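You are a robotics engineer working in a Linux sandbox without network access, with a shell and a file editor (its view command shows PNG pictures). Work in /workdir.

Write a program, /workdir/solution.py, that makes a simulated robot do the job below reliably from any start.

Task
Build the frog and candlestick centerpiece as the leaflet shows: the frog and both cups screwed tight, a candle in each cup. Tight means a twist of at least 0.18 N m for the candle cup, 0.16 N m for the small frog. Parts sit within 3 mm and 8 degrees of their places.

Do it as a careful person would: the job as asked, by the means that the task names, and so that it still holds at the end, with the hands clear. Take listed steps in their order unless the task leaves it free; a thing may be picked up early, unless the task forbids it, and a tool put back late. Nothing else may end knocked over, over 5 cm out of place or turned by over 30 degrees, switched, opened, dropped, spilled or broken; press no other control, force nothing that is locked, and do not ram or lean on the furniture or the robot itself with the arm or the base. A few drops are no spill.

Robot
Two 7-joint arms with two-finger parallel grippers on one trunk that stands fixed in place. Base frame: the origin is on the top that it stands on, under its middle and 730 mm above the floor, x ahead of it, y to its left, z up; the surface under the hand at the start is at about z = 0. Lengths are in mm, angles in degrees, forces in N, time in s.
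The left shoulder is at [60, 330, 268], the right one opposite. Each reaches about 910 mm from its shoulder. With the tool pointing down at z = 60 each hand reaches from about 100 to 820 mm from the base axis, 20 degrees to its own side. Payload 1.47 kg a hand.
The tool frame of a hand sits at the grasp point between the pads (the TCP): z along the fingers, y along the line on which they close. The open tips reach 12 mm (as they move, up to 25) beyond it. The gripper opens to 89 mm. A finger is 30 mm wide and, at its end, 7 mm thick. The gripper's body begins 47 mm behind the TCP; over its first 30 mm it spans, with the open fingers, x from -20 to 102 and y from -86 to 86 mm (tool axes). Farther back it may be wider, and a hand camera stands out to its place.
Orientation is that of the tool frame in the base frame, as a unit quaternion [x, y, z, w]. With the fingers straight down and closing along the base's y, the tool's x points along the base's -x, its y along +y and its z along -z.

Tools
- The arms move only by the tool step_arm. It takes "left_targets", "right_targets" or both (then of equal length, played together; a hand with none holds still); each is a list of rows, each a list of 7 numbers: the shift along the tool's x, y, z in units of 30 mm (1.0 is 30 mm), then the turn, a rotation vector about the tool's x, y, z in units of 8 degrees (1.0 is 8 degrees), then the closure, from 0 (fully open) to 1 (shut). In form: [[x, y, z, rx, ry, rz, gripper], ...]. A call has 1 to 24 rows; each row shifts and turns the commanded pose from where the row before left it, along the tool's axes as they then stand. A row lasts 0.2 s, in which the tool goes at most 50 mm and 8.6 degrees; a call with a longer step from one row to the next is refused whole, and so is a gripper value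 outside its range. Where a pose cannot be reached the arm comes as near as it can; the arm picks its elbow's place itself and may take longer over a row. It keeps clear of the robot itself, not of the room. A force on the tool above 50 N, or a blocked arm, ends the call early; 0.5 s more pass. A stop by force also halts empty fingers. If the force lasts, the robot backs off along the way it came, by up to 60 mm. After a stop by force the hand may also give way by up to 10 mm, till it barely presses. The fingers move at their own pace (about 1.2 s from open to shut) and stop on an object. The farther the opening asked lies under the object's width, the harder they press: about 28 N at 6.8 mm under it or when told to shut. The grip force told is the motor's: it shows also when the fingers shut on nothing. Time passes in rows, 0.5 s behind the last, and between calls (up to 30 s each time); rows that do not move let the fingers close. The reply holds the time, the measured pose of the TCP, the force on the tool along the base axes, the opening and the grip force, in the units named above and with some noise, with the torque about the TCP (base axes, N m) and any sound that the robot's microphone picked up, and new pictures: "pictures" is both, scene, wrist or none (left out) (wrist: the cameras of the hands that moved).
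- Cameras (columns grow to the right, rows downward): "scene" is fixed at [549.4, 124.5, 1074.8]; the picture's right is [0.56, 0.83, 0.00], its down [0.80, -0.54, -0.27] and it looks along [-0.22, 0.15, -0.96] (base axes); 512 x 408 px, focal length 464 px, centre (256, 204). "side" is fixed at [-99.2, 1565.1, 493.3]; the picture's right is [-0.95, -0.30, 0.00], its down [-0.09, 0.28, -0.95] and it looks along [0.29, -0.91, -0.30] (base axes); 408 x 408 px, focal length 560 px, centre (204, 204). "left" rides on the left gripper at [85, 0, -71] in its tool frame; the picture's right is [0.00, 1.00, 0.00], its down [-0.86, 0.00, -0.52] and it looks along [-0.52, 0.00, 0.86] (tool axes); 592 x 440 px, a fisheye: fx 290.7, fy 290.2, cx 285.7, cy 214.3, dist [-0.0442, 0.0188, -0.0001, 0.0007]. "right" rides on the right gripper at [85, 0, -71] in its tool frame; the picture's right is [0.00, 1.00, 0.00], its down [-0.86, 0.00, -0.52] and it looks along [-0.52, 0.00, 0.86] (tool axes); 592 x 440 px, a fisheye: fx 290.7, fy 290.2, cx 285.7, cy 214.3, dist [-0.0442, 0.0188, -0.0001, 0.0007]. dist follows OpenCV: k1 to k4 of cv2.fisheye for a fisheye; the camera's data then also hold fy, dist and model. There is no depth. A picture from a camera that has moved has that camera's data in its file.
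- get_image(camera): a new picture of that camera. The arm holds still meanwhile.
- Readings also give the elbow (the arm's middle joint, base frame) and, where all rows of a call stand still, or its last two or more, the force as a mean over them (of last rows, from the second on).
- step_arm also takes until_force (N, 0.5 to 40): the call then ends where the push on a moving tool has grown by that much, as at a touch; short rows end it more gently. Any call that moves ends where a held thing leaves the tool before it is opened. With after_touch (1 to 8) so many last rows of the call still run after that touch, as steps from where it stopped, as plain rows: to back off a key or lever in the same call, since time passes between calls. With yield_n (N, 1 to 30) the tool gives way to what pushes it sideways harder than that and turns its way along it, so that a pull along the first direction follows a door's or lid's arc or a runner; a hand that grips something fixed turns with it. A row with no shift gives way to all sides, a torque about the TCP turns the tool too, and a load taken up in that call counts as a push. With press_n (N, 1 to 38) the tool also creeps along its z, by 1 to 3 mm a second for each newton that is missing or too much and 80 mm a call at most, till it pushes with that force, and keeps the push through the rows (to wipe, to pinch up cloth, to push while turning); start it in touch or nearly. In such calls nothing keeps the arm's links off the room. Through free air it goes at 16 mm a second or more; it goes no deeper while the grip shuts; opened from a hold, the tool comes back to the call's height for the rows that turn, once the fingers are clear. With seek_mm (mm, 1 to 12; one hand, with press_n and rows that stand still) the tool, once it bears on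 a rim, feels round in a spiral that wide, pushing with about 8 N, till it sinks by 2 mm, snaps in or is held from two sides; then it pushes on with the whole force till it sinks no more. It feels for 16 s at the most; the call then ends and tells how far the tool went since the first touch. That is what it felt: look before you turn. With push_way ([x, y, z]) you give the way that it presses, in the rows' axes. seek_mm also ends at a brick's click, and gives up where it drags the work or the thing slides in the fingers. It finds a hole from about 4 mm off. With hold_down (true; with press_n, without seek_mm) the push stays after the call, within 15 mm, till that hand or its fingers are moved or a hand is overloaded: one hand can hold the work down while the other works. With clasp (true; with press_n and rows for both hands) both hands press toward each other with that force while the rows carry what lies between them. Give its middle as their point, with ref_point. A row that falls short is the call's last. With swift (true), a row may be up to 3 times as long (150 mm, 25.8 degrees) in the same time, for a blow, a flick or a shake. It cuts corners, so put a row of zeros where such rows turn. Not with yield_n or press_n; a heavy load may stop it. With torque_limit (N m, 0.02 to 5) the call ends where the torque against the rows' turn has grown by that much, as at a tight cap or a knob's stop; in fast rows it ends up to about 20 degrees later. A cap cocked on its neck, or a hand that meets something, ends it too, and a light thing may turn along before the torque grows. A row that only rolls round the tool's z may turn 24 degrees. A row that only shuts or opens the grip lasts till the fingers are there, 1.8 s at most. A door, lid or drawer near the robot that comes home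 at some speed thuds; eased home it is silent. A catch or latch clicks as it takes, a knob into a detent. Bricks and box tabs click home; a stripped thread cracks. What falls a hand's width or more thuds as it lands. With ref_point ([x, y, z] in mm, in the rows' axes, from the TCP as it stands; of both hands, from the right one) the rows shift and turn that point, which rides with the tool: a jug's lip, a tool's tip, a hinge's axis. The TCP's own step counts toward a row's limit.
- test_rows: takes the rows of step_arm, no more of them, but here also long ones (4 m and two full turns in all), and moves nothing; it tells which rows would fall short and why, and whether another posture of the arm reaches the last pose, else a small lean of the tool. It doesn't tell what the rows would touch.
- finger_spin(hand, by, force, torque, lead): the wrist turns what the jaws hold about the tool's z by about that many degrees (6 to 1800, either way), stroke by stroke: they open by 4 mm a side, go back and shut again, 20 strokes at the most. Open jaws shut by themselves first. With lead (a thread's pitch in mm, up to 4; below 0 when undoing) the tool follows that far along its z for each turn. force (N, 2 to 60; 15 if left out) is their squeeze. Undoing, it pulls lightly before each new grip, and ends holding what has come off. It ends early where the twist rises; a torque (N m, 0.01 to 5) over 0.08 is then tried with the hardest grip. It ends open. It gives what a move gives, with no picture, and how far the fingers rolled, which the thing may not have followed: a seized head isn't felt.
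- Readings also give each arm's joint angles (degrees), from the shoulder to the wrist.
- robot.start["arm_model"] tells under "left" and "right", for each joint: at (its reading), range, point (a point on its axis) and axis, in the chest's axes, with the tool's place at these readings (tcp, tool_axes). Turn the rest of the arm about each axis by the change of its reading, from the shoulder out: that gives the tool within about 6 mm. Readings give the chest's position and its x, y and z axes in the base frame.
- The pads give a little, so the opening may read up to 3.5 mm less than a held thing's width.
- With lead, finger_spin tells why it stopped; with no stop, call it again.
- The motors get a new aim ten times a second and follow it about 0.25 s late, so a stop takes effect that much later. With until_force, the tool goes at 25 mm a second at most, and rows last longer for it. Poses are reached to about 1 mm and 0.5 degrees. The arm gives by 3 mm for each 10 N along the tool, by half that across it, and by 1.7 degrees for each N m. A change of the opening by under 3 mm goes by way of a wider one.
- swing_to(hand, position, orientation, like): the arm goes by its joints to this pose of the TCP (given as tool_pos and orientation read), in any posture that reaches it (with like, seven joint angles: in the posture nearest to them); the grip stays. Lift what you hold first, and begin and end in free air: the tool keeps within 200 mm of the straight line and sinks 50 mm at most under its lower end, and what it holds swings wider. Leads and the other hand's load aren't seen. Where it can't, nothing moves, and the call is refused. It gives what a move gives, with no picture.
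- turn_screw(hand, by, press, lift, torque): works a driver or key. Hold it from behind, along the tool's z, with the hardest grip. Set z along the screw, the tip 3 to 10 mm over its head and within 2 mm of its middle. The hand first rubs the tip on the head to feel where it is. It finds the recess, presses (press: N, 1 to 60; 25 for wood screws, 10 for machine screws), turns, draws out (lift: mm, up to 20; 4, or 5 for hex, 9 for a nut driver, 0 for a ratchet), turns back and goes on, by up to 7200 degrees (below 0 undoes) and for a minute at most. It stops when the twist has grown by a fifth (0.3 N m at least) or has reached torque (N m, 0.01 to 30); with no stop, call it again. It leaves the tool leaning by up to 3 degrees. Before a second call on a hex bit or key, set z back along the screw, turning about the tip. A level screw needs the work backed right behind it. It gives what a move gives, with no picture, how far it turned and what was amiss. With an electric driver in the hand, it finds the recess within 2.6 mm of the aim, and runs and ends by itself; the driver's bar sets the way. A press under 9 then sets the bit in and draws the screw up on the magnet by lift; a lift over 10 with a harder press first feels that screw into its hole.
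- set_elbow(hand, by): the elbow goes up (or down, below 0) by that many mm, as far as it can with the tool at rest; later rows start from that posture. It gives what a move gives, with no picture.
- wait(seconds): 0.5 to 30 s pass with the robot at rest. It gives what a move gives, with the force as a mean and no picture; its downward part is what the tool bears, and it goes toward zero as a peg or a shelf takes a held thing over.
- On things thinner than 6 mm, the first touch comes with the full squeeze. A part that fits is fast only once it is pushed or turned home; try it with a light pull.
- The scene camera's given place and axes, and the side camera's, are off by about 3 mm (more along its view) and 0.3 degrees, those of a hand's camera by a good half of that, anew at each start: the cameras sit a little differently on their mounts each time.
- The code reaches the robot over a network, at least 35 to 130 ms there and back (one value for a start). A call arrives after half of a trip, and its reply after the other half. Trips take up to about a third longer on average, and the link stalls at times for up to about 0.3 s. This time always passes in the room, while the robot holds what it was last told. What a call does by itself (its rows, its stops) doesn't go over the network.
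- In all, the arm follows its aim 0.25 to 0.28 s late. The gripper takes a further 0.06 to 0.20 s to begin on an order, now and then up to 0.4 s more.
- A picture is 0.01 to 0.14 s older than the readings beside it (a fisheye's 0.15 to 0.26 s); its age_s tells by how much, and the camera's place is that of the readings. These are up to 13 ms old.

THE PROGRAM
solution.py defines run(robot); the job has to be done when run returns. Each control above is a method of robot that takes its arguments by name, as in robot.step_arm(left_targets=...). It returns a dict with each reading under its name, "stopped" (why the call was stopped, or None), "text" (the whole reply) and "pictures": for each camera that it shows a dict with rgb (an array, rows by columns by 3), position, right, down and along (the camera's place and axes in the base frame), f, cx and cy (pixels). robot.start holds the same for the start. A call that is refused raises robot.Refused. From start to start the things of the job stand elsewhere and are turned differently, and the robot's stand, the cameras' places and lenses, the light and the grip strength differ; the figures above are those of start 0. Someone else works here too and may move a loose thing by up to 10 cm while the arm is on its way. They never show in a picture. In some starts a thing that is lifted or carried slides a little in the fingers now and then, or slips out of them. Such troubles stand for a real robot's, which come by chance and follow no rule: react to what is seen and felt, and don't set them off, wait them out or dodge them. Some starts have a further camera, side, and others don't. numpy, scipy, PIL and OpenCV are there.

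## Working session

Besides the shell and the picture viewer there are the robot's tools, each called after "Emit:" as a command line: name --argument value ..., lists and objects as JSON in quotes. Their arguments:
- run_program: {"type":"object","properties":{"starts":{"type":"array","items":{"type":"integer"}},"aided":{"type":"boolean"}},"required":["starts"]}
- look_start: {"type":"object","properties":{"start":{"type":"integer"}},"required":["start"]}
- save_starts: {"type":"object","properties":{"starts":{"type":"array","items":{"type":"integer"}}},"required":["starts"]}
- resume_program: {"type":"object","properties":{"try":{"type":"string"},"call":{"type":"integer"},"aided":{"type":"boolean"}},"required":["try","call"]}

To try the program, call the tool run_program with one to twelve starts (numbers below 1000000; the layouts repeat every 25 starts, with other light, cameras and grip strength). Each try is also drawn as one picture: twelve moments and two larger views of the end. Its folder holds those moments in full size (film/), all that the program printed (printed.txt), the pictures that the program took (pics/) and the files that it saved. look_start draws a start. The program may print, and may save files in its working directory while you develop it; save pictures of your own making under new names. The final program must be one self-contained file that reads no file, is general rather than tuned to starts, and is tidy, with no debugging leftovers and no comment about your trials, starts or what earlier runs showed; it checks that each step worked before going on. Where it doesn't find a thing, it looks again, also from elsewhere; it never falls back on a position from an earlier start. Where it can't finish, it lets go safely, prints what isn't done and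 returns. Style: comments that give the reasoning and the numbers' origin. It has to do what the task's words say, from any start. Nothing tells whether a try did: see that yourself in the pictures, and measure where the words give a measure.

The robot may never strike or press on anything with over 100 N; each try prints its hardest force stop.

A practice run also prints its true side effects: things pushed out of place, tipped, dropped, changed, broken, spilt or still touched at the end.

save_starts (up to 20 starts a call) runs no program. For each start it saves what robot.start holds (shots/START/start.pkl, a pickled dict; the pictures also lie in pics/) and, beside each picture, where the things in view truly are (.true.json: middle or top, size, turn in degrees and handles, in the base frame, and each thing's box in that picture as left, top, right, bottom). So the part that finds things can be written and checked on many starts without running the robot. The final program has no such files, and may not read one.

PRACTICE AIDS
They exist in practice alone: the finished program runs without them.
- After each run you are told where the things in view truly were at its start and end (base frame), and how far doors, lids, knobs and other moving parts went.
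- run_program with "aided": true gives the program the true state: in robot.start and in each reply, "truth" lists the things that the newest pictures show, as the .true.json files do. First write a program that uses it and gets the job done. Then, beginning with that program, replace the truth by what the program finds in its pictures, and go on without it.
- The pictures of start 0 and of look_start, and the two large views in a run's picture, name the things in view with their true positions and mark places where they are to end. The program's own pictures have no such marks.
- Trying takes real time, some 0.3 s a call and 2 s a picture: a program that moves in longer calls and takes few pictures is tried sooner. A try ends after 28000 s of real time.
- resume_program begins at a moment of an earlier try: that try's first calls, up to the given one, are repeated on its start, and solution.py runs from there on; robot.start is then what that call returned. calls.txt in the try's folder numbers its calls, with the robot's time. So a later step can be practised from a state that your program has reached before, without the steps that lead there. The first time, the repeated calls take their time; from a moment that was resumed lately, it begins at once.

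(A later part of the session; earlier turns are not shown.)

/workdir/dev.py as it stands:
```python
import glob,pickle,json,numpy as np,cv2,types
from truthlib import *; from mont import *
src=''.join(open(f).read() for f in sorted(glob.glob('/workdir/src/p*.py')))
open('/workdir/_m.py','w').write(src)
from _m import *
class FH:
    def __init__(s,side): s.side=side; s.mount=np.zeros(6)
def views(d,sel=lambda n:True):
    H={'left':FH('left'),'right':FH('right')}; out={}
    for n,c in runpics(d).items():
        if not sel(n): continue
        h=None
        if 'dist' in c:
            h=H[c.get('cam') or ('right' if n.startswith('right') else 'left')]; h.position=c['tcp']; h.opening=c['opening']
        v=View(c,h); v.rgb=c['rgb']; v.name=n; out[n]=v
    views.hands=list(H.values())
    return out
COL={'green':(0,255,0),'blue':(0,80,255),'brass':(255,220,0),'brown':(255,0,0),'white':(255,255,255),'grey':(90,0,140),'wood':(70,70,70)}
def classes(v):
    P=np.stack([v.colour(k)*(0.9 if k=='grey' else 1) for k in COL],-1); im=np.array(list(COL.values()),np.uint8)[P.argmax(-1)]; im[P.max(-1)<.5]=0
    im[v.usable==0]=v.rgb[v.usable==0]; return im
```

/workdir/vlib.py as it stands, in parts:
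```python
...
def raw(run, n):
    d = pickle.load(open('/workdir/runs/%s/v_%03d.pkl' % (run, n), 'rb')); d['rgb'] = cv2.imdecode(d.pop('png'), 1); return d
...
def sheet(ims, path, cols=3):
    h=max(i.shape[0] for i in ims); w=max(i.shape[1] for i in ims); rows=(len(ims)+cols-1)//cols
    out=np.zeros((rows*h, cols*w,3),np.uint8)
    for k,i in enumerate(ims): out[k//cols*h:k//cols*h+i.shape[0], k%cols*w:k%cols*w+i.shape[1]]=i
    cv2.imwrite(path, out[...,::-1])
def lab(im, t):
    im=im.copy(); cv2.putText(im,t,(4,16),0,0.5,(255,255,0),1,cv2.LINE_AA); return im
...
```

View /workdir/view/s.png

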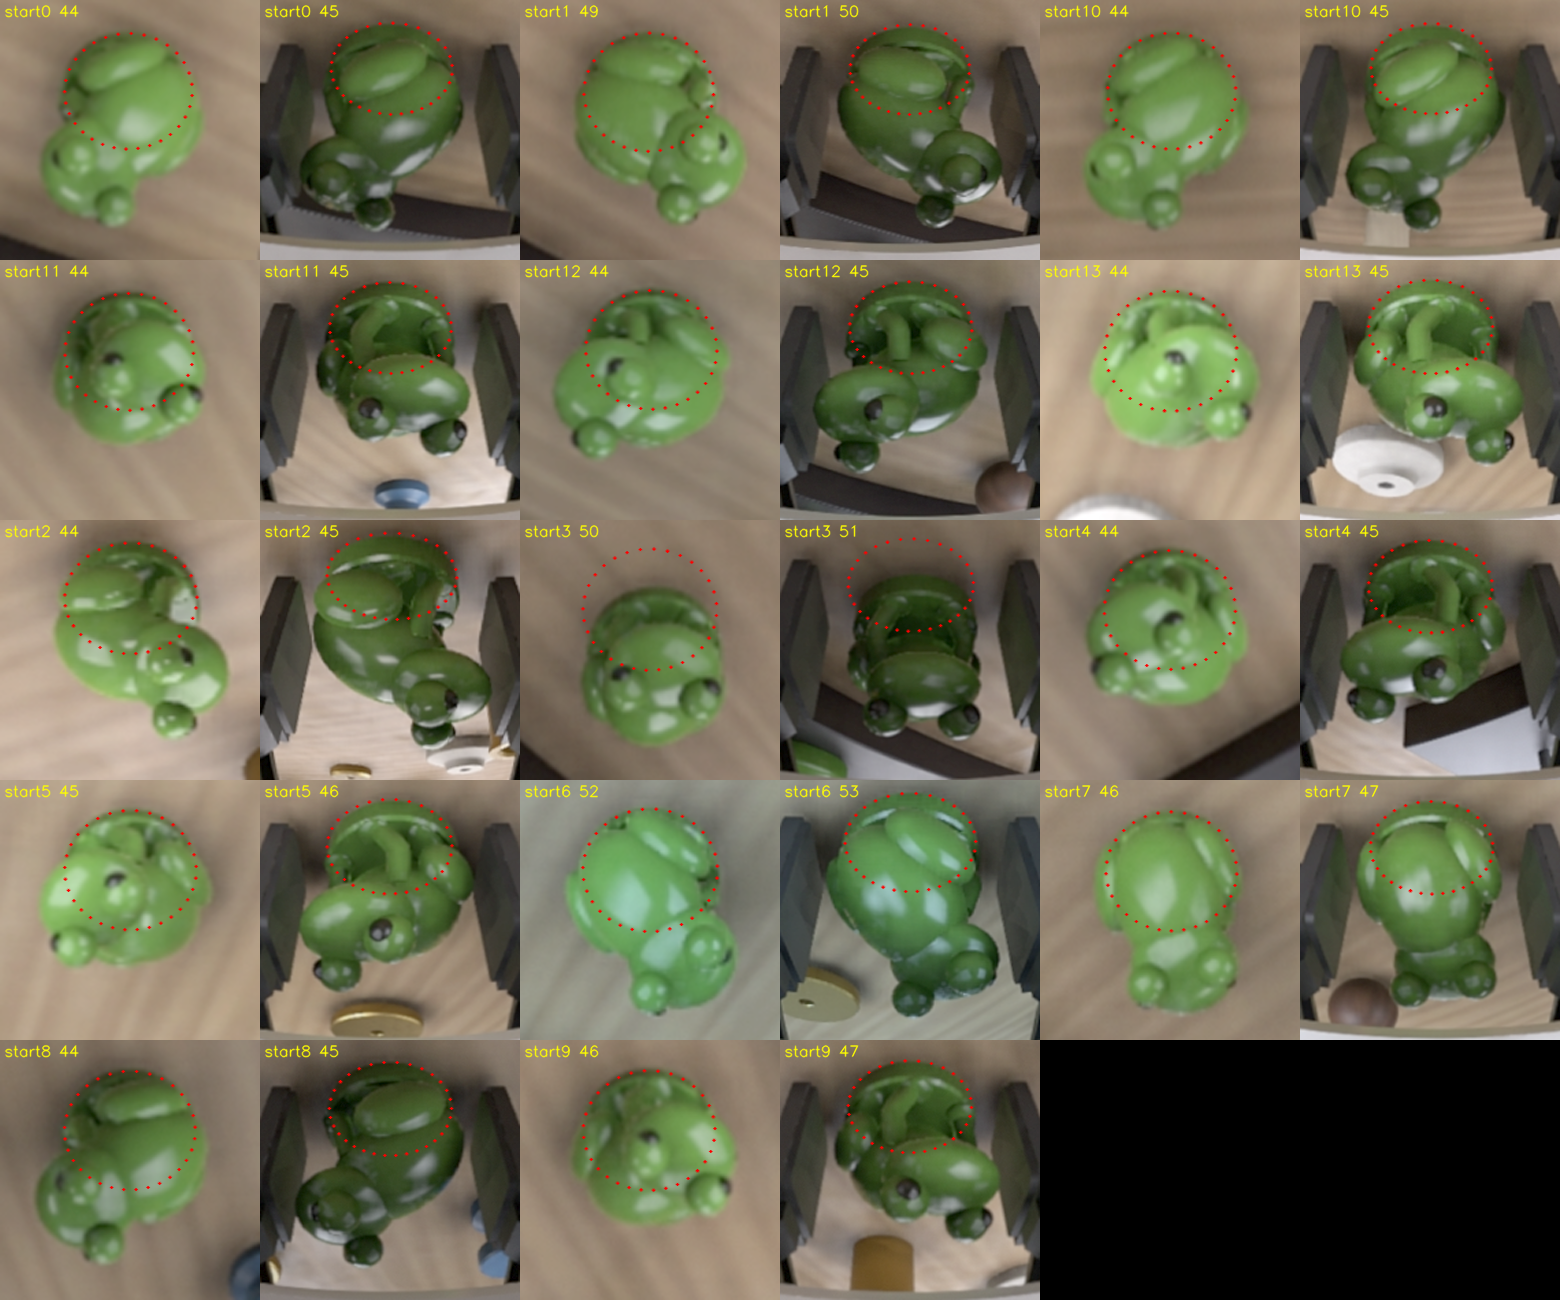

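```bash
cd /workdir && for s in 4 5 6 7 8 9 10 11 12 13 2 3; do echo "== $s"; grep "TRUE in hand" runs/021_start$s/log.txt | awk 'NR%2==0' | sed -e 's/.*TRUE in hand //' -e 's/ tilt /t/' -e 's/  */ /g' | awk '{$1="";printf "%s;", $0}'; echo; done
```

```text
== 4
 foot [-0.2 0.3 -0.3]t0; stem [ 0.5 0.4 -0.5]t0; collar [ 0. 0.2 -0.4]t0; ball [ 0.1 0.1 -0.6]t0; foot [-0.1 -0. -0.1]t0; bead [-0.1 0.7 -0.4]t0; spindle [ 0.3 0.5 -0.6]t1; ring [ 0.6 -0.1 -0.1]t0; spindle [0.2 0.4 0.4]t0; pan [-0.2 0.6 0.4]t0; foot [-0. 0.6 -0.5]t0; spindle [ 0.3 0.4 -0.2]t1; bead [-0. -0. -0.5]t0; pan [-0. -0.1 0.3]t1; candle [-0.7 -0.1 0.1]t0;
== 5
 foot [-0.6 -0.3 0.4]t0; stem [ 0.1 0. -0. ]t0; collar [ 0.1 0.7 -0.2]t0; ball [ 1.1 -0.1 0.1]t0; foot [ 0.2 -0.1 -0.7]t0; bead [-0.1 0.7 0.4]t1; spindle [-0.3 -0.2 -0.3]t1; ring [ 0.2 -0.4 0.1]t0; spindle [-0.5 -0.2 -0.2]t1; pan [-0.5 0.3 0.3]t0; foot [ 1.1 -0.1 -1. ]t2; spindle [-0.9 -0.1 -1. ]t2; bead [-0.7 -0.4 0.3]t1; pan [-0.4 -0.5 -0.3]t0;
== 6
 foot [ 0.2 -0.3 -0.4]t0; stem [ 0.3 0.1 -0.2]t0; collar [-0.3 0. -0. ]t0; ball [-1. -0. 0.1]t0; foot [ 0.3 -0.1 -0.5]t0; bead [0.1 0.2 0.1]t0; spindle [-0.2 -0.5 -0.3]t1; ring [-0.7 0. -0.3]t0; spindle [-0.6 0.3 -0.4]t1; pan [0.1 0. 0.2]t0; foot [-0.5 0. -0.4]t0; spindle [ 0.2 0. -0.2]t1; bead [ 0.1 -0.4 0.1]t1; pan [-0.4 0.1 -0.6]t0; candle [-0.2 0.3 -0.6]t0;
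== 7
 foot [ 0.7 -0.7 -0.2]t0; foot [ 0.8 -0.2 0.6]t0; stem [0.3 0.2 0.1]t0; collar [ 0.2 0.5 -0.2]t0; ball [-0.3 0.3 -0.1]t0; foot [-0.4 -0.5 0.3]t1; bead [-0. -0.2 0.4]t0; spindle [-0.2 -0.4 0.4]t1; ring [ 0.1 -0.4 0.2]t1; spindle [0.2 0.4 0.1]t0; pan [ 0.5 -0.1 0.1]t0; foot [ 0.6 -0.3 0.3]t0; spindle [-0.4 -0. 0.3]t1; bead [-0.3 -0.1 -0.2]t0; pan [-0.2 -0.3 0.1]t1; candle [-0.9 -0.5 -0.3]t0;
== 8
 foot [ 0.2 -0.1 0.1]t0; stem [ 0.6 -0.2 0.3]t0; collar [ 0.4 0.2 -0. ]t0; ball [-1.2 0. -0.9]t0; foot [-0.5 0.1 1. ]t1; bead [-0.5 -0.1 0. ]t0; spindle [ 0. -0.4 -0.2]t0; ring [-0.2 0.1 0.4]t0; spindle [-0.8 0.1 -0. ]t1; pan [-0.1 0.2 -0.3]t1; foot [-0.2 -0. -0.2]t0; spindle [ 0.8 -0.3 -0.2]t0; bead [-0.3 -0.2 -0. ]t1; pan [-0.7 -0.1 -0.2]t0; candle [-1. -0.4 -0.6]t1;
== 9
 foot [ 0.4 0.1 -0.3]t0; stem [ 0.6 -0.9 0.2]t0; collar [ 1.1 -0.4 0.1]t0; ball [ 0. 0.3 -0.6]t0; foot [0.4 0.4 0.2]t0; bead [-0.7 -0.1 0.6]t0; spindle [0. 0.6 0. ]t0; ring [ 0.1 -0.6 0.4]t0; spindle [-0.5 -0.2 -0.1]t0; pan [-0.9 0.5 0.1]t0; foot [ 0.8 -0.3 0.3]t0; spindle [-0.2 0.5 -0.4]t0; bead [-0.1 0.5 0. ]t1; pan [-0.5 0.2 0.5]t0; candle [-1.1 -0.1 -0.2]t0;
== 10
 foot [-0.1 0.5 -0.2]t0; stem [ 0.5 0.2 -0.4]t1; collar [-0.1 -0. 0.3]t1; ball [ 0.4 -0. -0.8]t0; foot [ 0.4 0.2 -0.1]t0; bead [ 0.3 -0.3 -0.2]t0; spindle [-0.3 -0.4 -0.5]t0; ring [ 0.3 0.1 -0.4]t0; spindle [-0.3 0.1 -0.2]t0; pan [-0.4 0.5 0.1]t0; foot [-0.7 -0.3 -0.5]t0; spindle [0.4 0.3 0.2]t0; bead [-0.1 -0.1 -0.4]t1; pan [-0.6 0.4 -0.4]t1; candle [-1.2 -0. -0.3]t0;
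== 11
 foot [ 0.3 -0.6 -0.6]t0; stem [-0.1 -0.3 0.3]t0; collar [-0.7 0.1 0.4]t0; ball [ 0.6 0.3 -0.4]t0; foot [ 0.3 -0.3 0.5]t0; bead [-0.5 0.1 0.6]t0; spindle [-0.1 -0.1 0. ]t0; ring [0.3 0.2 0.7]t1; spindle [-0.3 -0. 0.3]t0; pan [-0.4 0.4 -0.1]t1; foot [-0.3 0.5 -0.3]t0; spindle [ 0.6 0.1 -0.1]t0; bead [-0.3 0.3 -0.4]t1; pan [-0.8 -0.1 0.3]t1; candle [-1.5 -0.1 -0.4]t1;
== 12
 foot [ 0.2 -0.6 0.3]t0; stem [ 0.3 0.1 -0.7]t0; collar [ 0.4 -0.9 0.2]t0; ball [ 0.3 -0.1 -0.1]t0; foot [ 0.9 0.2 -0.2]t1; bead [ 0.6 -0.3 0.1]t0; spindle [ 1.2 0.3 -0.3]t1; ring [ 0.3 -0.2 0.4]t0; spindle [ 0.8 -0.3 0.6]t0; pan [0. 0.4 0.3]t0; foot [-0. 0.3 0.2]t1; spindle [ 1.5 0.6 -0.5]t0; bead [ 0. -0. -0.4]t0; pan [-0.6 -0.3 0.4]t0; candle [-0.7 -0.1 -0.1]t0;
== 13
 foot [ 0.2 -0.3 -0.8]t0; stem [-0.1 0. 1.3]t0; collar [ 0.1 0.9 -0.1]t1; ball [ 0.1 -0.3 0.1]t0; foot [ 0.6 -0. -0.6]t1; bead [ 0.2 -0.4 0. ]t1; spindle [ 0.4 -0.5 -0.2]t0; ring [-0.4 0.2 -0.1]t0; spindle [ 0.1 0.3 -0.1]t0; pan [ 0. -0.2 -0.9]t0; foot [ 0. -0.1 -0. ]t0; spindle [ 0.6 -0.1 -0.7]t1; bead [ 0.1 -0.6 -0. ]t0; pan [-0.9 0. 0.5]t0; candle [-0.1 0. 3.1]t1;
== 2
 foot [ 0. 0.3 -0.2]t0; stem [-0.3 0.1 -0. ]t0; collar [ 0.5 -0. 0.6]t1; ball [ 0.3 0.5 -0.1]t1;
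== 3
 foot [ 0.1 0. -0.4]t0; stem [ 0.9 -0.1 -0.3]t0; collar [ 0.7 -0.5 0.4]t0; ball [ 0.6 -0.1 0.1]t0;
```

```bash
cd /workdir && grep -m1 -B42 "PRINT candle cup: something" runs/021_start5/log.txt | cut -c1-280; echo; grep -B22 -A12 "PRINT drip pan" runs/021_start13/log.txt | cut -c1-330
```

```text
 528  891.7   TRUE in hand drip pan [-0.   0.2  0.1] tilt 0
 528  891.7   = measure_load left[drip pan [-0.1 -0.  24.6] 0.0] pic97 -> ([ 1.  -1.4  0.3], 0.67)
 528  891.7   = track pic97 True Base([357.2  45.8] 93.07) 0.66 ['three-rod base [357.0, 46.0, 90.0] yaw -87.0 tilt 0']
 529  894.6     l step n=2 until_force=3 [362.5 -56.6 173.2] F [-1.1 -0.1 -0.6] T-0.01 op 50.1 24.3 q [31  4] 
 530  895.4     l step n=1 until_force=3 [362.8 -58.1 170.9] F [ 0.3  0.4 -1.4] T-0.02 op 50.1 24.1 q [31  4] 
 531  896.2     l step n=1 until_force=3 [362.9 -58.7 168.8] F [-0.4  0.5 -0.3] T0.01 op 50.1 24.5 q [31  4] 
 532  896.2   TRUE in hand drip pan [-0.4 -0.5 -0.3] tilt 0
 532  896.2   = measure_load left[drip pan [-0.1 -0.  24.6] 0.0] pic98 -> ([ 1.  -1.5  0.5], 0.70)
 532  896.2   = track pic98 True Base([357.3  45.3] 93.11) 0.65 ['three-rod base [357.0, 46.0, 90.0] yaw -87.0 tilt 0']
 533  898.5     l step n=7 until_force=3 [363.1 -60.1 157.1] F [-0.3 -0.3  0.3] T0.02 op 50.1 24.4 q [31  5] 
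 534  899.9     l step n=3 until_force=6 yield_n=1.5 [363.3 -59.9 145.6] F [0.3 1.2 0.6] T0.00 op 50.1 24.6 q [30  5] ["stopped in row 3 (left hand): the force on the tool changed by as much as was asked; the commanded pose now lies on the row's line, as far along as the tool got
 535  901.1     l step n=1 [363.3 -59.9 145.6] F [0.4 0.7 0.8] T-0.02 op 64.1 0.0 q [30  5] 
 536  902.9     l step n=6 [363.5 -60.7 224.5] F [-0.8 -0.1  0.8] T-0.01 op 64.1 0.0 q [31  2] 
 537  902.9   = sits pic99 drip pan short -> (0.00, 0.90)
 537  902.9   = track pic99 True Base([357.3  45.3] 93.11) 0.65 ['three-rod base [357.0, 46.0, 90.0] yaw -87.0 tilt 0']
 538  904.4     l step n=2 [364.3 -59.4 269.5] F [-0.3  0.7  0.5] T0.02 op 64.1 0.0 q [31  1] 
 538  904.4 >> do_step candle cup tall (real 1851)
 538  904.4 >> pick candle cup tall 
 540  906.0     l step n=1 [364.  -60.1 270.2] F [ 0.8  0.  -0.3] T0.01 op 46.9 0.0 q [31  2] 
 541  907.7     l step n=5 [ 181.5 -115.9  269.6] F [-0.1 -0.1  1.4] T-0.01 op 46.9 0.0 q [41 -2] 
 542  909.5     l step n=6 [ 180.6 -116.1   98.8] F [ 0.9 -0.6  0. ] T0.00 op 46.9 0.1 q [40  8] 
 542  909.5   = approach [81] -> Way(15.0 left goal [ 181.7 -116.6   30.6] yaw -75 lean 0)
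 543  909.5   = locate pic100 Part(candle cup [ 181.7 -116.6] 0.76) 10 -> [ 182.3 -116.     0. ]
 544  912.8     l step n=2 until_force=3 [ 181.2 -116.    36.1] F [0.5 0.  0.5] T0.00 op 46.9 0.2 q [34 15] 
 545  913.5     l step n=1 until_force=6 [ 182.5 -116.    32.9] F [ 0.  -0.2 -0.4] T0.04 op 46.9 0.0 q [34 16] 
 546  914.3     l step n=1 until_force=6 [ 182.4 -116.2   30.8] F [ 0.5  0.6 -0.1] T0.00 op 46.9 0.2 q [34 16] 
 547  914.3   = still_there pic101 Part(candle cup [ 182.3 -116. ] 0.76) -> True
 548  915.9     l step n=1 [ 182.5 -116.1   30.7] F [-0.3  0.9  0.7] T0.02 op 31.2 24.7 q [34 16] 
 548  915.9   mounts [-0.88 -0.77  0.62 -0.08 -0.32 -0.09] [-1.95  1.12  0.23  0.08  0.04 -0.07]
 549  916.9     l step n=1 [ 182.3 -116.1   34. ] F [-0.2  0.3 -1. ] T0.02 op 31.2 24.8 q [34 15] 
 550  918.3     l step n=4 [ 182.5 -115.8   99. ] F [ 0.  -0.1 -0.3] T-0.02 op 31.2 24.6 q [40  8] 
 551  919.7     l step n=4 [ 182.5 -115.   270. ] F [-0.3  0.3 -0.6] T-0.01 op 31.2 24.5 q [41 -2] 
 551  919.7 >> fit left[candle cup [-0.1  0.  30.7] 0.0] (Way(13.3 left goal [351.7 150.2 201.7] yaw 68 lean 0), Way(13.2 left goal [351.7 150.2 201.7] yaw 78 lean 0), Way(13.0 left goal [351.6 150.2 201.7] yaw 88 lean 0)) tall 
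 553  920.6     l step n=1 [ 182.7 -115.2  270.2] F [ 0.4  0.  -0.9] T-0.06 op 31.2 25.2 q [41 -2] 
 554  925.3     l step n=20 [353.8 150.2 269.9] F [0.3 0.6 0.5] T0.01 op 31.2 24.7 q [25 88] 
 555  926.5     l step n=3 [353.9 150.1 270.1] F [-0.1  0.  -1.1] T0.03 op 31.2 24.3 q [25 88] 
 555  926.5   = approach (Way(13.3 left goal [351.7 150.2 201.7] yaw 68 lean 0), Way(13.2 left goal [351.7 150.2 201.7] yaw 78 lean 0), Way(13.0 left goal [351.6 150.2 201.7] yaw 88 lean 0)) -> Way(13.3 left goal [351.7 150.2 201.7] yaw 68 lean 0)
 556  926.5   = measure_load left[candle cup [-0.1  0.  30.7] 0.0] pic102 -> ([ 2.2  4.4 -7. ], 0.46)
 556  926.5   = track pic102 True Base([357.6  45.7] 93.35) 0.67 ['three-rod base [357.0, 46.0, 90.0] yaw -87.0 tilt 0']
 557  929.7     l step n=2 until_force=3 [353.8 150.1 221.7] F [-0.1  0.7  0.2] T-0.01 op 31.2 24.8 q [27 88] ["stopped in row 2 (left hand): the force on the tool changed by as much as was asked; the commanded pose now lies on the row's line, as far along as the tool got"]
 558  930.8     l step n=3 [351.4 150.  270.9] F [ 0.8  0.8 -0.8] T-0.01 op 31.2 25.1 q [25 88] 
 559  931.6     l step n=1 [351.6 149.8 270.7] F [-0.4 -1.   0. ] T-0.02 op 31.2 25.0 q [25 88] 
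 559  931.6 PRINT candle cup: something is in the way above the rod; trying again

 382  691.8     l step n=1 [369.9 222.  269.7] F [-0.4 -0.8 -0.1] T-0.02 op 64.5 0.2 q [1 0] 
 383  694.2     l step n=9 [ 309.7 -139.9  269. ] F [-0.5 -0.8 -0.2] T-0.01 op 64.5 0.1 q [24  4] 
 384  696.3     l step n=7 [ 310.4 -139.5   72.7] F [ 0.   0.3 -0.6] T-0.02 op 64.5 0.0 q [21  9] 
 384  696.3   = approach [108] -> Way(15.0 left goal [ 309.6 -139.    24.1] yaw -62 lean 0)
 385  696.3   = locate pic74 Part(drip pan [ 309.6 -139. ] 0.89) 10 -> [ 310.1 -139.7    0. ]
 386  698.9     l step n=1 until_force=3 [ 309.6 -140.6   29.3] F [-0.4 -0.7 -0.9] T0.03 op 64.5 0.2 q [20 11] 
 387  699.8     l step n=1 until_force=6 [ 310.6 -139.2   26.2] F [-0.4  0.3  0.8] T-0.01 op 64.5 0.1 q [20 10] 
 388  700.6     l step n=1 until_force=6 [ 310.6 -139.4   24.6] F [-0.2 -0.5  0.5] T0.02 op 64.5 0.1 q [19 11] 
 389  700.6   = still_there pic75 Part(drip pan [ 310.1 -139.7] 0.89) -> True
 390  702.8     l step n=1 [ 310.6 -139.5   25. ] F [ 0.7 -0.1  0.3] T-0.03 op 49.0 26.7 q [19 11] 
 390  702.8   mounts [-0.75  0.14 -0.35 -0.16 -0.07 -0.13] [-4.35  2.03  3.14  0.03 -0.21 -0.08]
 391  703.9     l step n=1 [ 310.3 -138.9   28.5] F [-0.7  0.8 -0.2] T-0.01 op 49.0 26.8 q [20 11] 
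 392  705.1     l step n=3 [ 308.8 -139.2   75.1] F [ 0.5  1.  -0.4] T0.00 op 49.0 26.7 q [22  9] 
 393  707.0     l step n=5 [ 310.2 -137.6  266.2] F [-0.2  0.1  0.2] T0.00 op 0.0 19.8 q [25  4] ['heard: thud', 'stopped in row 5 (left hand): the held thing left the tool; the commanded pose is now the measured one']
 393  707.0 >> look_for drip pan [ 310.2 -137.6  266.2] 
 394  707.9     l step n=1 [ 310.6 -138.   270.7] F [-0.4  0.2 -0.3] T-0.03 op 0.0 20.2 q [25  4] 
 395  713.4     l step n=24 [188.5 705.6 334.5] F [-0.6 -0.1 -1.2] T-0.02 op 0.0 20.6 q [-35  14] 
 396  714.6     l step n=3 [ 59.2 709.3 342.1] F [ 0.5  0.  -0.2] T-0.02 op 0.0 19.9 q [-41  21] 
 397  719.3     r step n=19 [ 282.8 -157.9  267.4] F [-0.7 -1.  -0.1] T0.00 op 88.4 0.1 q [28 79] 
 399  724.2     r step n=16 [ 281.1 -159.   268.1] F [ 0.  -0.6 -0.4] T0.01 op 88.4 0.0 q [ 9 -6] 
 401  728.3     r step n=16 [ 280.7 -158.7  268.1] F [-0.1 -0.6  0.3] T0.02 op 88.4 0.1 q [-10 -93] 
 402  728.3   = unclaimed (pic76, pic77, pic78) drip pan 0.55 -> Part(drip pan [ 317.2 -133.3] 0.89)
 402  728.3 PRINT drip pan: the drip pan slipped out; trying again
 402  728.3 >> pick drip pan tall 
 404  730.6     r step n=1 [ 280.7 -158.7  268. ] F [ 0.   0.3 -0.2] T-0.01 op 63.7 0.1 q [-10 -93] 
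 405  734.1     r step n=14 [ 316.2 -133.   268.5] F [ 0.4 -0.1 -0.6] T0.01 op 63.7 0.1 q [ 9 -5] 
 406  736.1     r step n=7 [ 314.7 -134.5   73.1] F [ 0.4 -0.2 -0.6] T0.00 op 63.7 0.1 q [12 -4] 
 406  736.1   = approach [108] -> Way(15.0 right goal [ 317.2 -133.3   24.1] yaw 37 lean 0)
 407  736.1   = locate pic79 Part(drip pan [ 317.2 -133.3] 0.89) 10 -> [ 318.2 -134.     0. ]
 408  738.7     r step n=1 until_force=3 [ 314.9 -135.5   30.5] F [-0.1  0.3  0.5] T0.02 op 63.7 0.2 q [13 -1] 
 409  739.6     r step n=1 until_force=6 [ 318.  -134.4   25.2] F [ 0.6 -0.1  0.4] T-0.01 op 63.7 0.1 q [13  0] 
 410  740.4     r step n=1 until_force=6 [ 318.8 -133.8   24.1] F [ 0.4 -0.1  0.3] T0.00 op 63.7 0.1 q [12  0] 
 411  740.4   = still_there pic80 Part(drip pan [ 318.2 -134. ] 0.89) -> True
 412  742.6     r step n=1 [ 318.9 -133.8   24.6] F [-0.2  0.3  0.2] T0.03 op 49.0 27.0 q [12 -1] 
 412  742.6   mounts [-0.75  0.14 -0.35 -0.16 -0.07 -0.13] [-4.33  2.11  3.16  0.04 -0.21 -0.08]
```

```bash
cd /workdir && grep -m2 -B14 "PRINT tapered stem" runs/021_start6/log.txt | cut -c1-250; echo; grep -B12 -A3 "PRINT round foot" runs/021_start10/log.txt | cut -c1-330; echo; for s in 6 7; do grep "track .* False" -A1 runs/021_start$s/log.txt | cut -c1-200; done; grep "track" runs/021_start5/log.txt | tail -12 | cut -c1-200
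```

```text
  85  135.3   = sits pic28 finial foot middle -> (9, 0.83)
  85  135.3   = track pic28 True Base([ 338.4 -423.5] 90.35) 0.70 ['three-rod base [338.0, -423.0, 90.0] yaw -90.0 tilt 0']
  86  136.8     r step n=2 [ 338.4 -422.4  269.2] F [-1.  -1.4 -0.4] T0.02 op 69.4 0.1 q [-1  1] 
  86  136.8 >> do_step tapered stem middle (real 385)
  86  136.8 >> pick tapered stem middle 
  88  139.3     r step n=1 [ 338.8 -422.8  270.1] F [ 1.3 -1.1  0.2] T0.01 op 45.8 0.1 q [-1  1] 
  89  142.6     r step n=12 [ 140.2 -103.9  269. ] F [ 0.1 -0.2 -0.4] T0.02 op 45.8 0.0 q [ 25 -24] 
  90  144.6     r step n=7 [ 106.7 -190.3   87.4] F [-0.4 -0.6 -0.6] T-0.01 op 45.8 0.0 q [ 38 -23] 
  90  144.6   = approach [280] -> Way(11.2 right goal [ 104.1 -203.5   41. ] yaw 71 lean 15)
  91  144.6   = locate pic29 Part(tapered stem [ 104.8 -201.4] 0.85) 10 -> [ 105.2 -201.4    0. ]
  92  147.6     r step n=1 until_force=3 [ 104.5 -202.5   45.9] F [0.7 0.5 0.2] T0.02 op 45.8 0.1 q [ 22 -11] 
  93  148.4     r step n=1 until_force=6 [ 104.8 -202.7   44.5] F [-0.1  0.1 -0.3] T-0.01 op 45.8 0.0 q [ 24 -13] ["right hand out of reach, approached as far as the arm can: row 1 (row 1: the arm would meet the robot's body; short by 3.0 mm and 0.0 
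  94  149.6     r step n=3 [ 107.7 -190.2   89. ] F [-0.1  0.7 -0.5] T-0.01 op 45.8 0.0 q [ 22 -13] 
  95  151.1     r step n=5 [ 140.4 -104.   270.5] F [-0.3 -0.2  0.2] T-0.02 op 45.8 0.1 q [ 15 -14] 
  95  151.1 PRINT tapered stem: the fingers did not get round the tapered stem; trying again
  95  151.1 >> pick tapered stem middle 
  97  153.1     r step n=1 [ 140.1 -104.   270. ] F [-0.2 -0.3  0.4] T-0.01 op 45.8 0.1 q [ 15 -14] 
  98  153.9     r step n=1 [ 140.1 -104.   270. ] F [-0.3 -1.  -0.1] T0.02 op 45.8 0.1 q [ 15 -14] 
  99  155.8     r step n=7 [ 109.  -191.9   87.2] F [ 0.2  0.3 -0.1] T-0.05 op 45.8 0.1 q [ 21 -13] 
  99  155.8   = approach [280] -> Way(11.2 right goal [ 104.5 -203.5   41. ] yaw 71 lean 15)
 100  155.8   = locate pic30 Part(tapered stem [ 105.2 -201.4] 0.85) 10 -> [ 105.5 -201.6    0. ]
 101  158.8     r step n=1 until_force=3 [ 105.2 -202.1   46. ] F [-0.3 -0.3 -0.6] T0.00 op 45.8 0.1 q [ 23 -12] 
 102  159.6     r step n=1 until_force=6 [ 105.1 -201.6   45.8] F [0.4 0.1 0.5] T-0.02 op 45.8 0.0 q [ 23 -12] 
 103  160.4     r step n=1 until_force=6 [ 105.1 -201.6   45.8] F [0.9 0.  0.3] T0.01 op 45.8 0.0 q [ 23 -12] 
 104  161.2     r step n=1 until_force=6 [ 105.1 -201.6   45.8] F [ 0.5 -0.5 -0.1] T-0.03 op 45.8 0.1 q [ 23 -12] ["right hand out of reach, approached as far as the arm can: row 1 (row 1: the arm would meet the robot's body; short by 4.0 mm and 0.0 
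 105  162.4     r step n=3 [ 108.9 -191.6   86.8] F [0.2 0.8 0.6] T0.00 op 45.8 0.0 q [ 21 -13] 
 106  164.0     r step n=5 [ 139.4 -101.6  270. ] F [-0.8  0.2  0.9] T-0.01 op 45.8 0.2 q [ 15 -13] 
 106  164.0 PRINT tapered stem: the fingers did not get round the tapered stem; trying again

 206  440.1   yaw 37.83
 207  441.2     r step n=1 [ 338.8 -131.6  144. ] F [-0.2 -0.6 -0.1] T0.05 op 56.3 0.0 q [ 23 -11] 
 208  443.0     r step n=6 [ 338.4 -131.7  213.9] F [-1.  -0.4  0.1] T0.04 op 56.3 0.2 q [ 21 -12] 
 209  443.0   = sits pic48 frog middle -> (3.00, 0.49)
 209  443.0   = track pic48 True Base([ 338.5 -131.7] 88.07) 0.62 ['three-rod base [339.0, -132.0, 90.0] yaw -92.0 tilt 0']
 210  444.2     r step n=2 [ 338.3 -132.3  270.2] F [-0.5 -0.1  0.3] T-0.02 op 56.3 0.1 q [ 20 -11] 
 210  444.2 >> do_step round foot tall (real 983)
 210  444.2 >> pick round foot tall 
 212  446.1     r step n=1 [ 338.5 -132.2  269.9] F [-0.1 -0.1  0. ] T-0.01 op 64.2 0.0 q [ 20 -11] 
 213  448.4     r step n=8 [153.6 161.  267.6] F [ 0.7  0.4 -0.4] T-0.03 op 64.2 0.0 q [60 96] 
 214  449.1     r step n=7 [153.9 160.4 262.8] F [-0.1  0.   0.4] T0.01 op 64.2 0.1 q [60 96] ['right hand out of reach, approached as far as the arm can: row 1 (row 1: the arm would meet the other arm; short by 33.0 mm and 0.0 degrees)']
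 215  449.9     r step n=1 [153.9 160.3 270.8] F [-0.3 -0.3 -1.2] T0.00 op 64.2 0.1 q [60 95] 
 215  449.9 PRINT round foot: None; trying again
 215  449.9 >> pick round foot tall 
 217  451.8     r step n=1 [153.9 160.3 270.7] F [ 0.2 -0.5  0.4] T-0.01 op 64.2 0.1 q [60 95] 
 218  452.6     r step n=1 [153.9 160.3 270.7] F [ 1.1 -0.3  0. ] T0.00 op 64.2 0.0 q [60 95] 

 280  389.8   = track pic55 False Base([ 338.9 -423.4] 90.32) 0.44 ['three-rod base [338.0, -423.0, 90.0] yaw -90.0 tilt 0']
 281  392.6     r step n=3 [ 338.8 -422.7  213. ] F [ 0.  -0.5 -0.7] T-0.01 op 42.9 27.5 q [-54 -47] 
  80  133.9   = track pic27 False Base([350.1 253. ] 91.40) 0.44 ['three-rod base [350.0, 253.0, 90.0] yaw -89.0 tilt 0']
  81  137.2     r step n=3 [348.5 253.2 212.4] F [-0.6  0.3 -1.1] T-0.02 op 55.6 27.1 q [34 11] 
--
 216  323.7   = track pic49 False Base([350.3 253.7] 91.24) 0.44 ['three-rod base [350.0, 254.0, 90.0] yaw -89.0 tilt 0']
 217  326.9     l step n=3 [350.7 254.7 212.9] F [ 0.4  0.2 -0.4] T-0.02 op 40.3 26.6 q [41 73] 
 528  891.7   = track pic97 True Base([357.2  45.8] 93.07) 0.66 ['three-rod base [357.0, 46.0, 90.0] yaw -87.0 tilt 0']
 532  896.2   = track pic98 True Base([357.3  45.3] 93.11) 0.65 ['three-rod base [357.0, 46.0, 90.0] yaw -87.0 tilt 0']
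 537  902.9   = track pic99 True Base([357.3  45.3] 93.11) 0.65 ['three-rod base [357.0, 46.0, 90.0] yaw -87.0 tilt 0']
 556  926.5   = track pic102 True Base([357.6  45.7] 93.35) 0.67 ['three-rod base [357.0, 46.0, 90.0] yaw -87.0 tilt 0']
 564  934.7   = track pic103 True Base([357.6  45.7] 93.35) 0.68 ['three-rod base [357.0, 46.0, 90.0] yaw -87.0 tilt 0']
 573  943.5   = track pic104 True Base([356.3  51.6] 93.62) 0.69 ['three-rod base [356.0, 52.0, 90.0] yaw -86.0 tilt 0']
 582  952.5   = track pic105 True Base([356.3  51.9] 93.62) 0.67 ['three-rod base [356.0, 52.0, 90.0] yaw -86.0 tilt 0']
 591  961.4   = track pic106 True Base([356.3  51.9] 93.62) 0.69 ['three-rod base [356.0, 52.0, 90.0] yaw -86.0 tilt 0']
 600  970.2   = track pic107 True Base([356.3  51.9] 93.62) 0.67 ['three-rod base [356.0, 52.0, 90.0] yaw -86.0 tilt 0']
 609  979.3   = track pic108 True Base([355.1  61.8] 93.86) 0.70 ['three-rod base [354.0, 62.0, 90.0] yaw -86.0 tilt 0']
 617  987.5   = track pic109 True Base([355.2  61.4] 93.78) 0.66 ['three-rod base [354.0, 62.0, 90.0] yaw -86.0 tilt 0']
 626  996.5   = track pic110 True Base([355.2  61.4] 93.78) 0.65 ['three-rod base [354.0, 62.0, 90.0] yaw -86.0 tilt 0']
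```

```bash
cd /workdir && cat > t_sheet.py <<'E'
from vlib import *
import sys
ims=[]
for a in sys.argv[1:]:
    run,n=a.split(':'); run=run if '_' in run else '021_start'+run
    ims.append(lab(raw(run,int(n))['rgb'],a))
sheet(ims,'view/s.png',3 if len(ims)>4 else 2)
E
python3 t_sheet.py 5:102 5:110 6:29 6:30 7:26 7:27; grep -n "track" runs/021_start7/log.txt | head -3
```

```text
58:  74  126.0   = track pic26 True Base([350.1 253. ] 91.40) 0.48 ['three-rod base [350.0, 253.0, 90.0] yaw -89.0 tilt 0']
66:  80  133.9   = track pic27 False Base([350.1 253. ] 91.40) 0.44 ['three-rod base [350.0, 253.0, 90.0] yaw -89.0 tilt 0']
77:  87  141.3   = track pic28 True Base([350.1 253. ] 91.40) 0.50 ['three-rod base [350.0, 253.0, 90.0] yaw -89.0 tilt 0']
```

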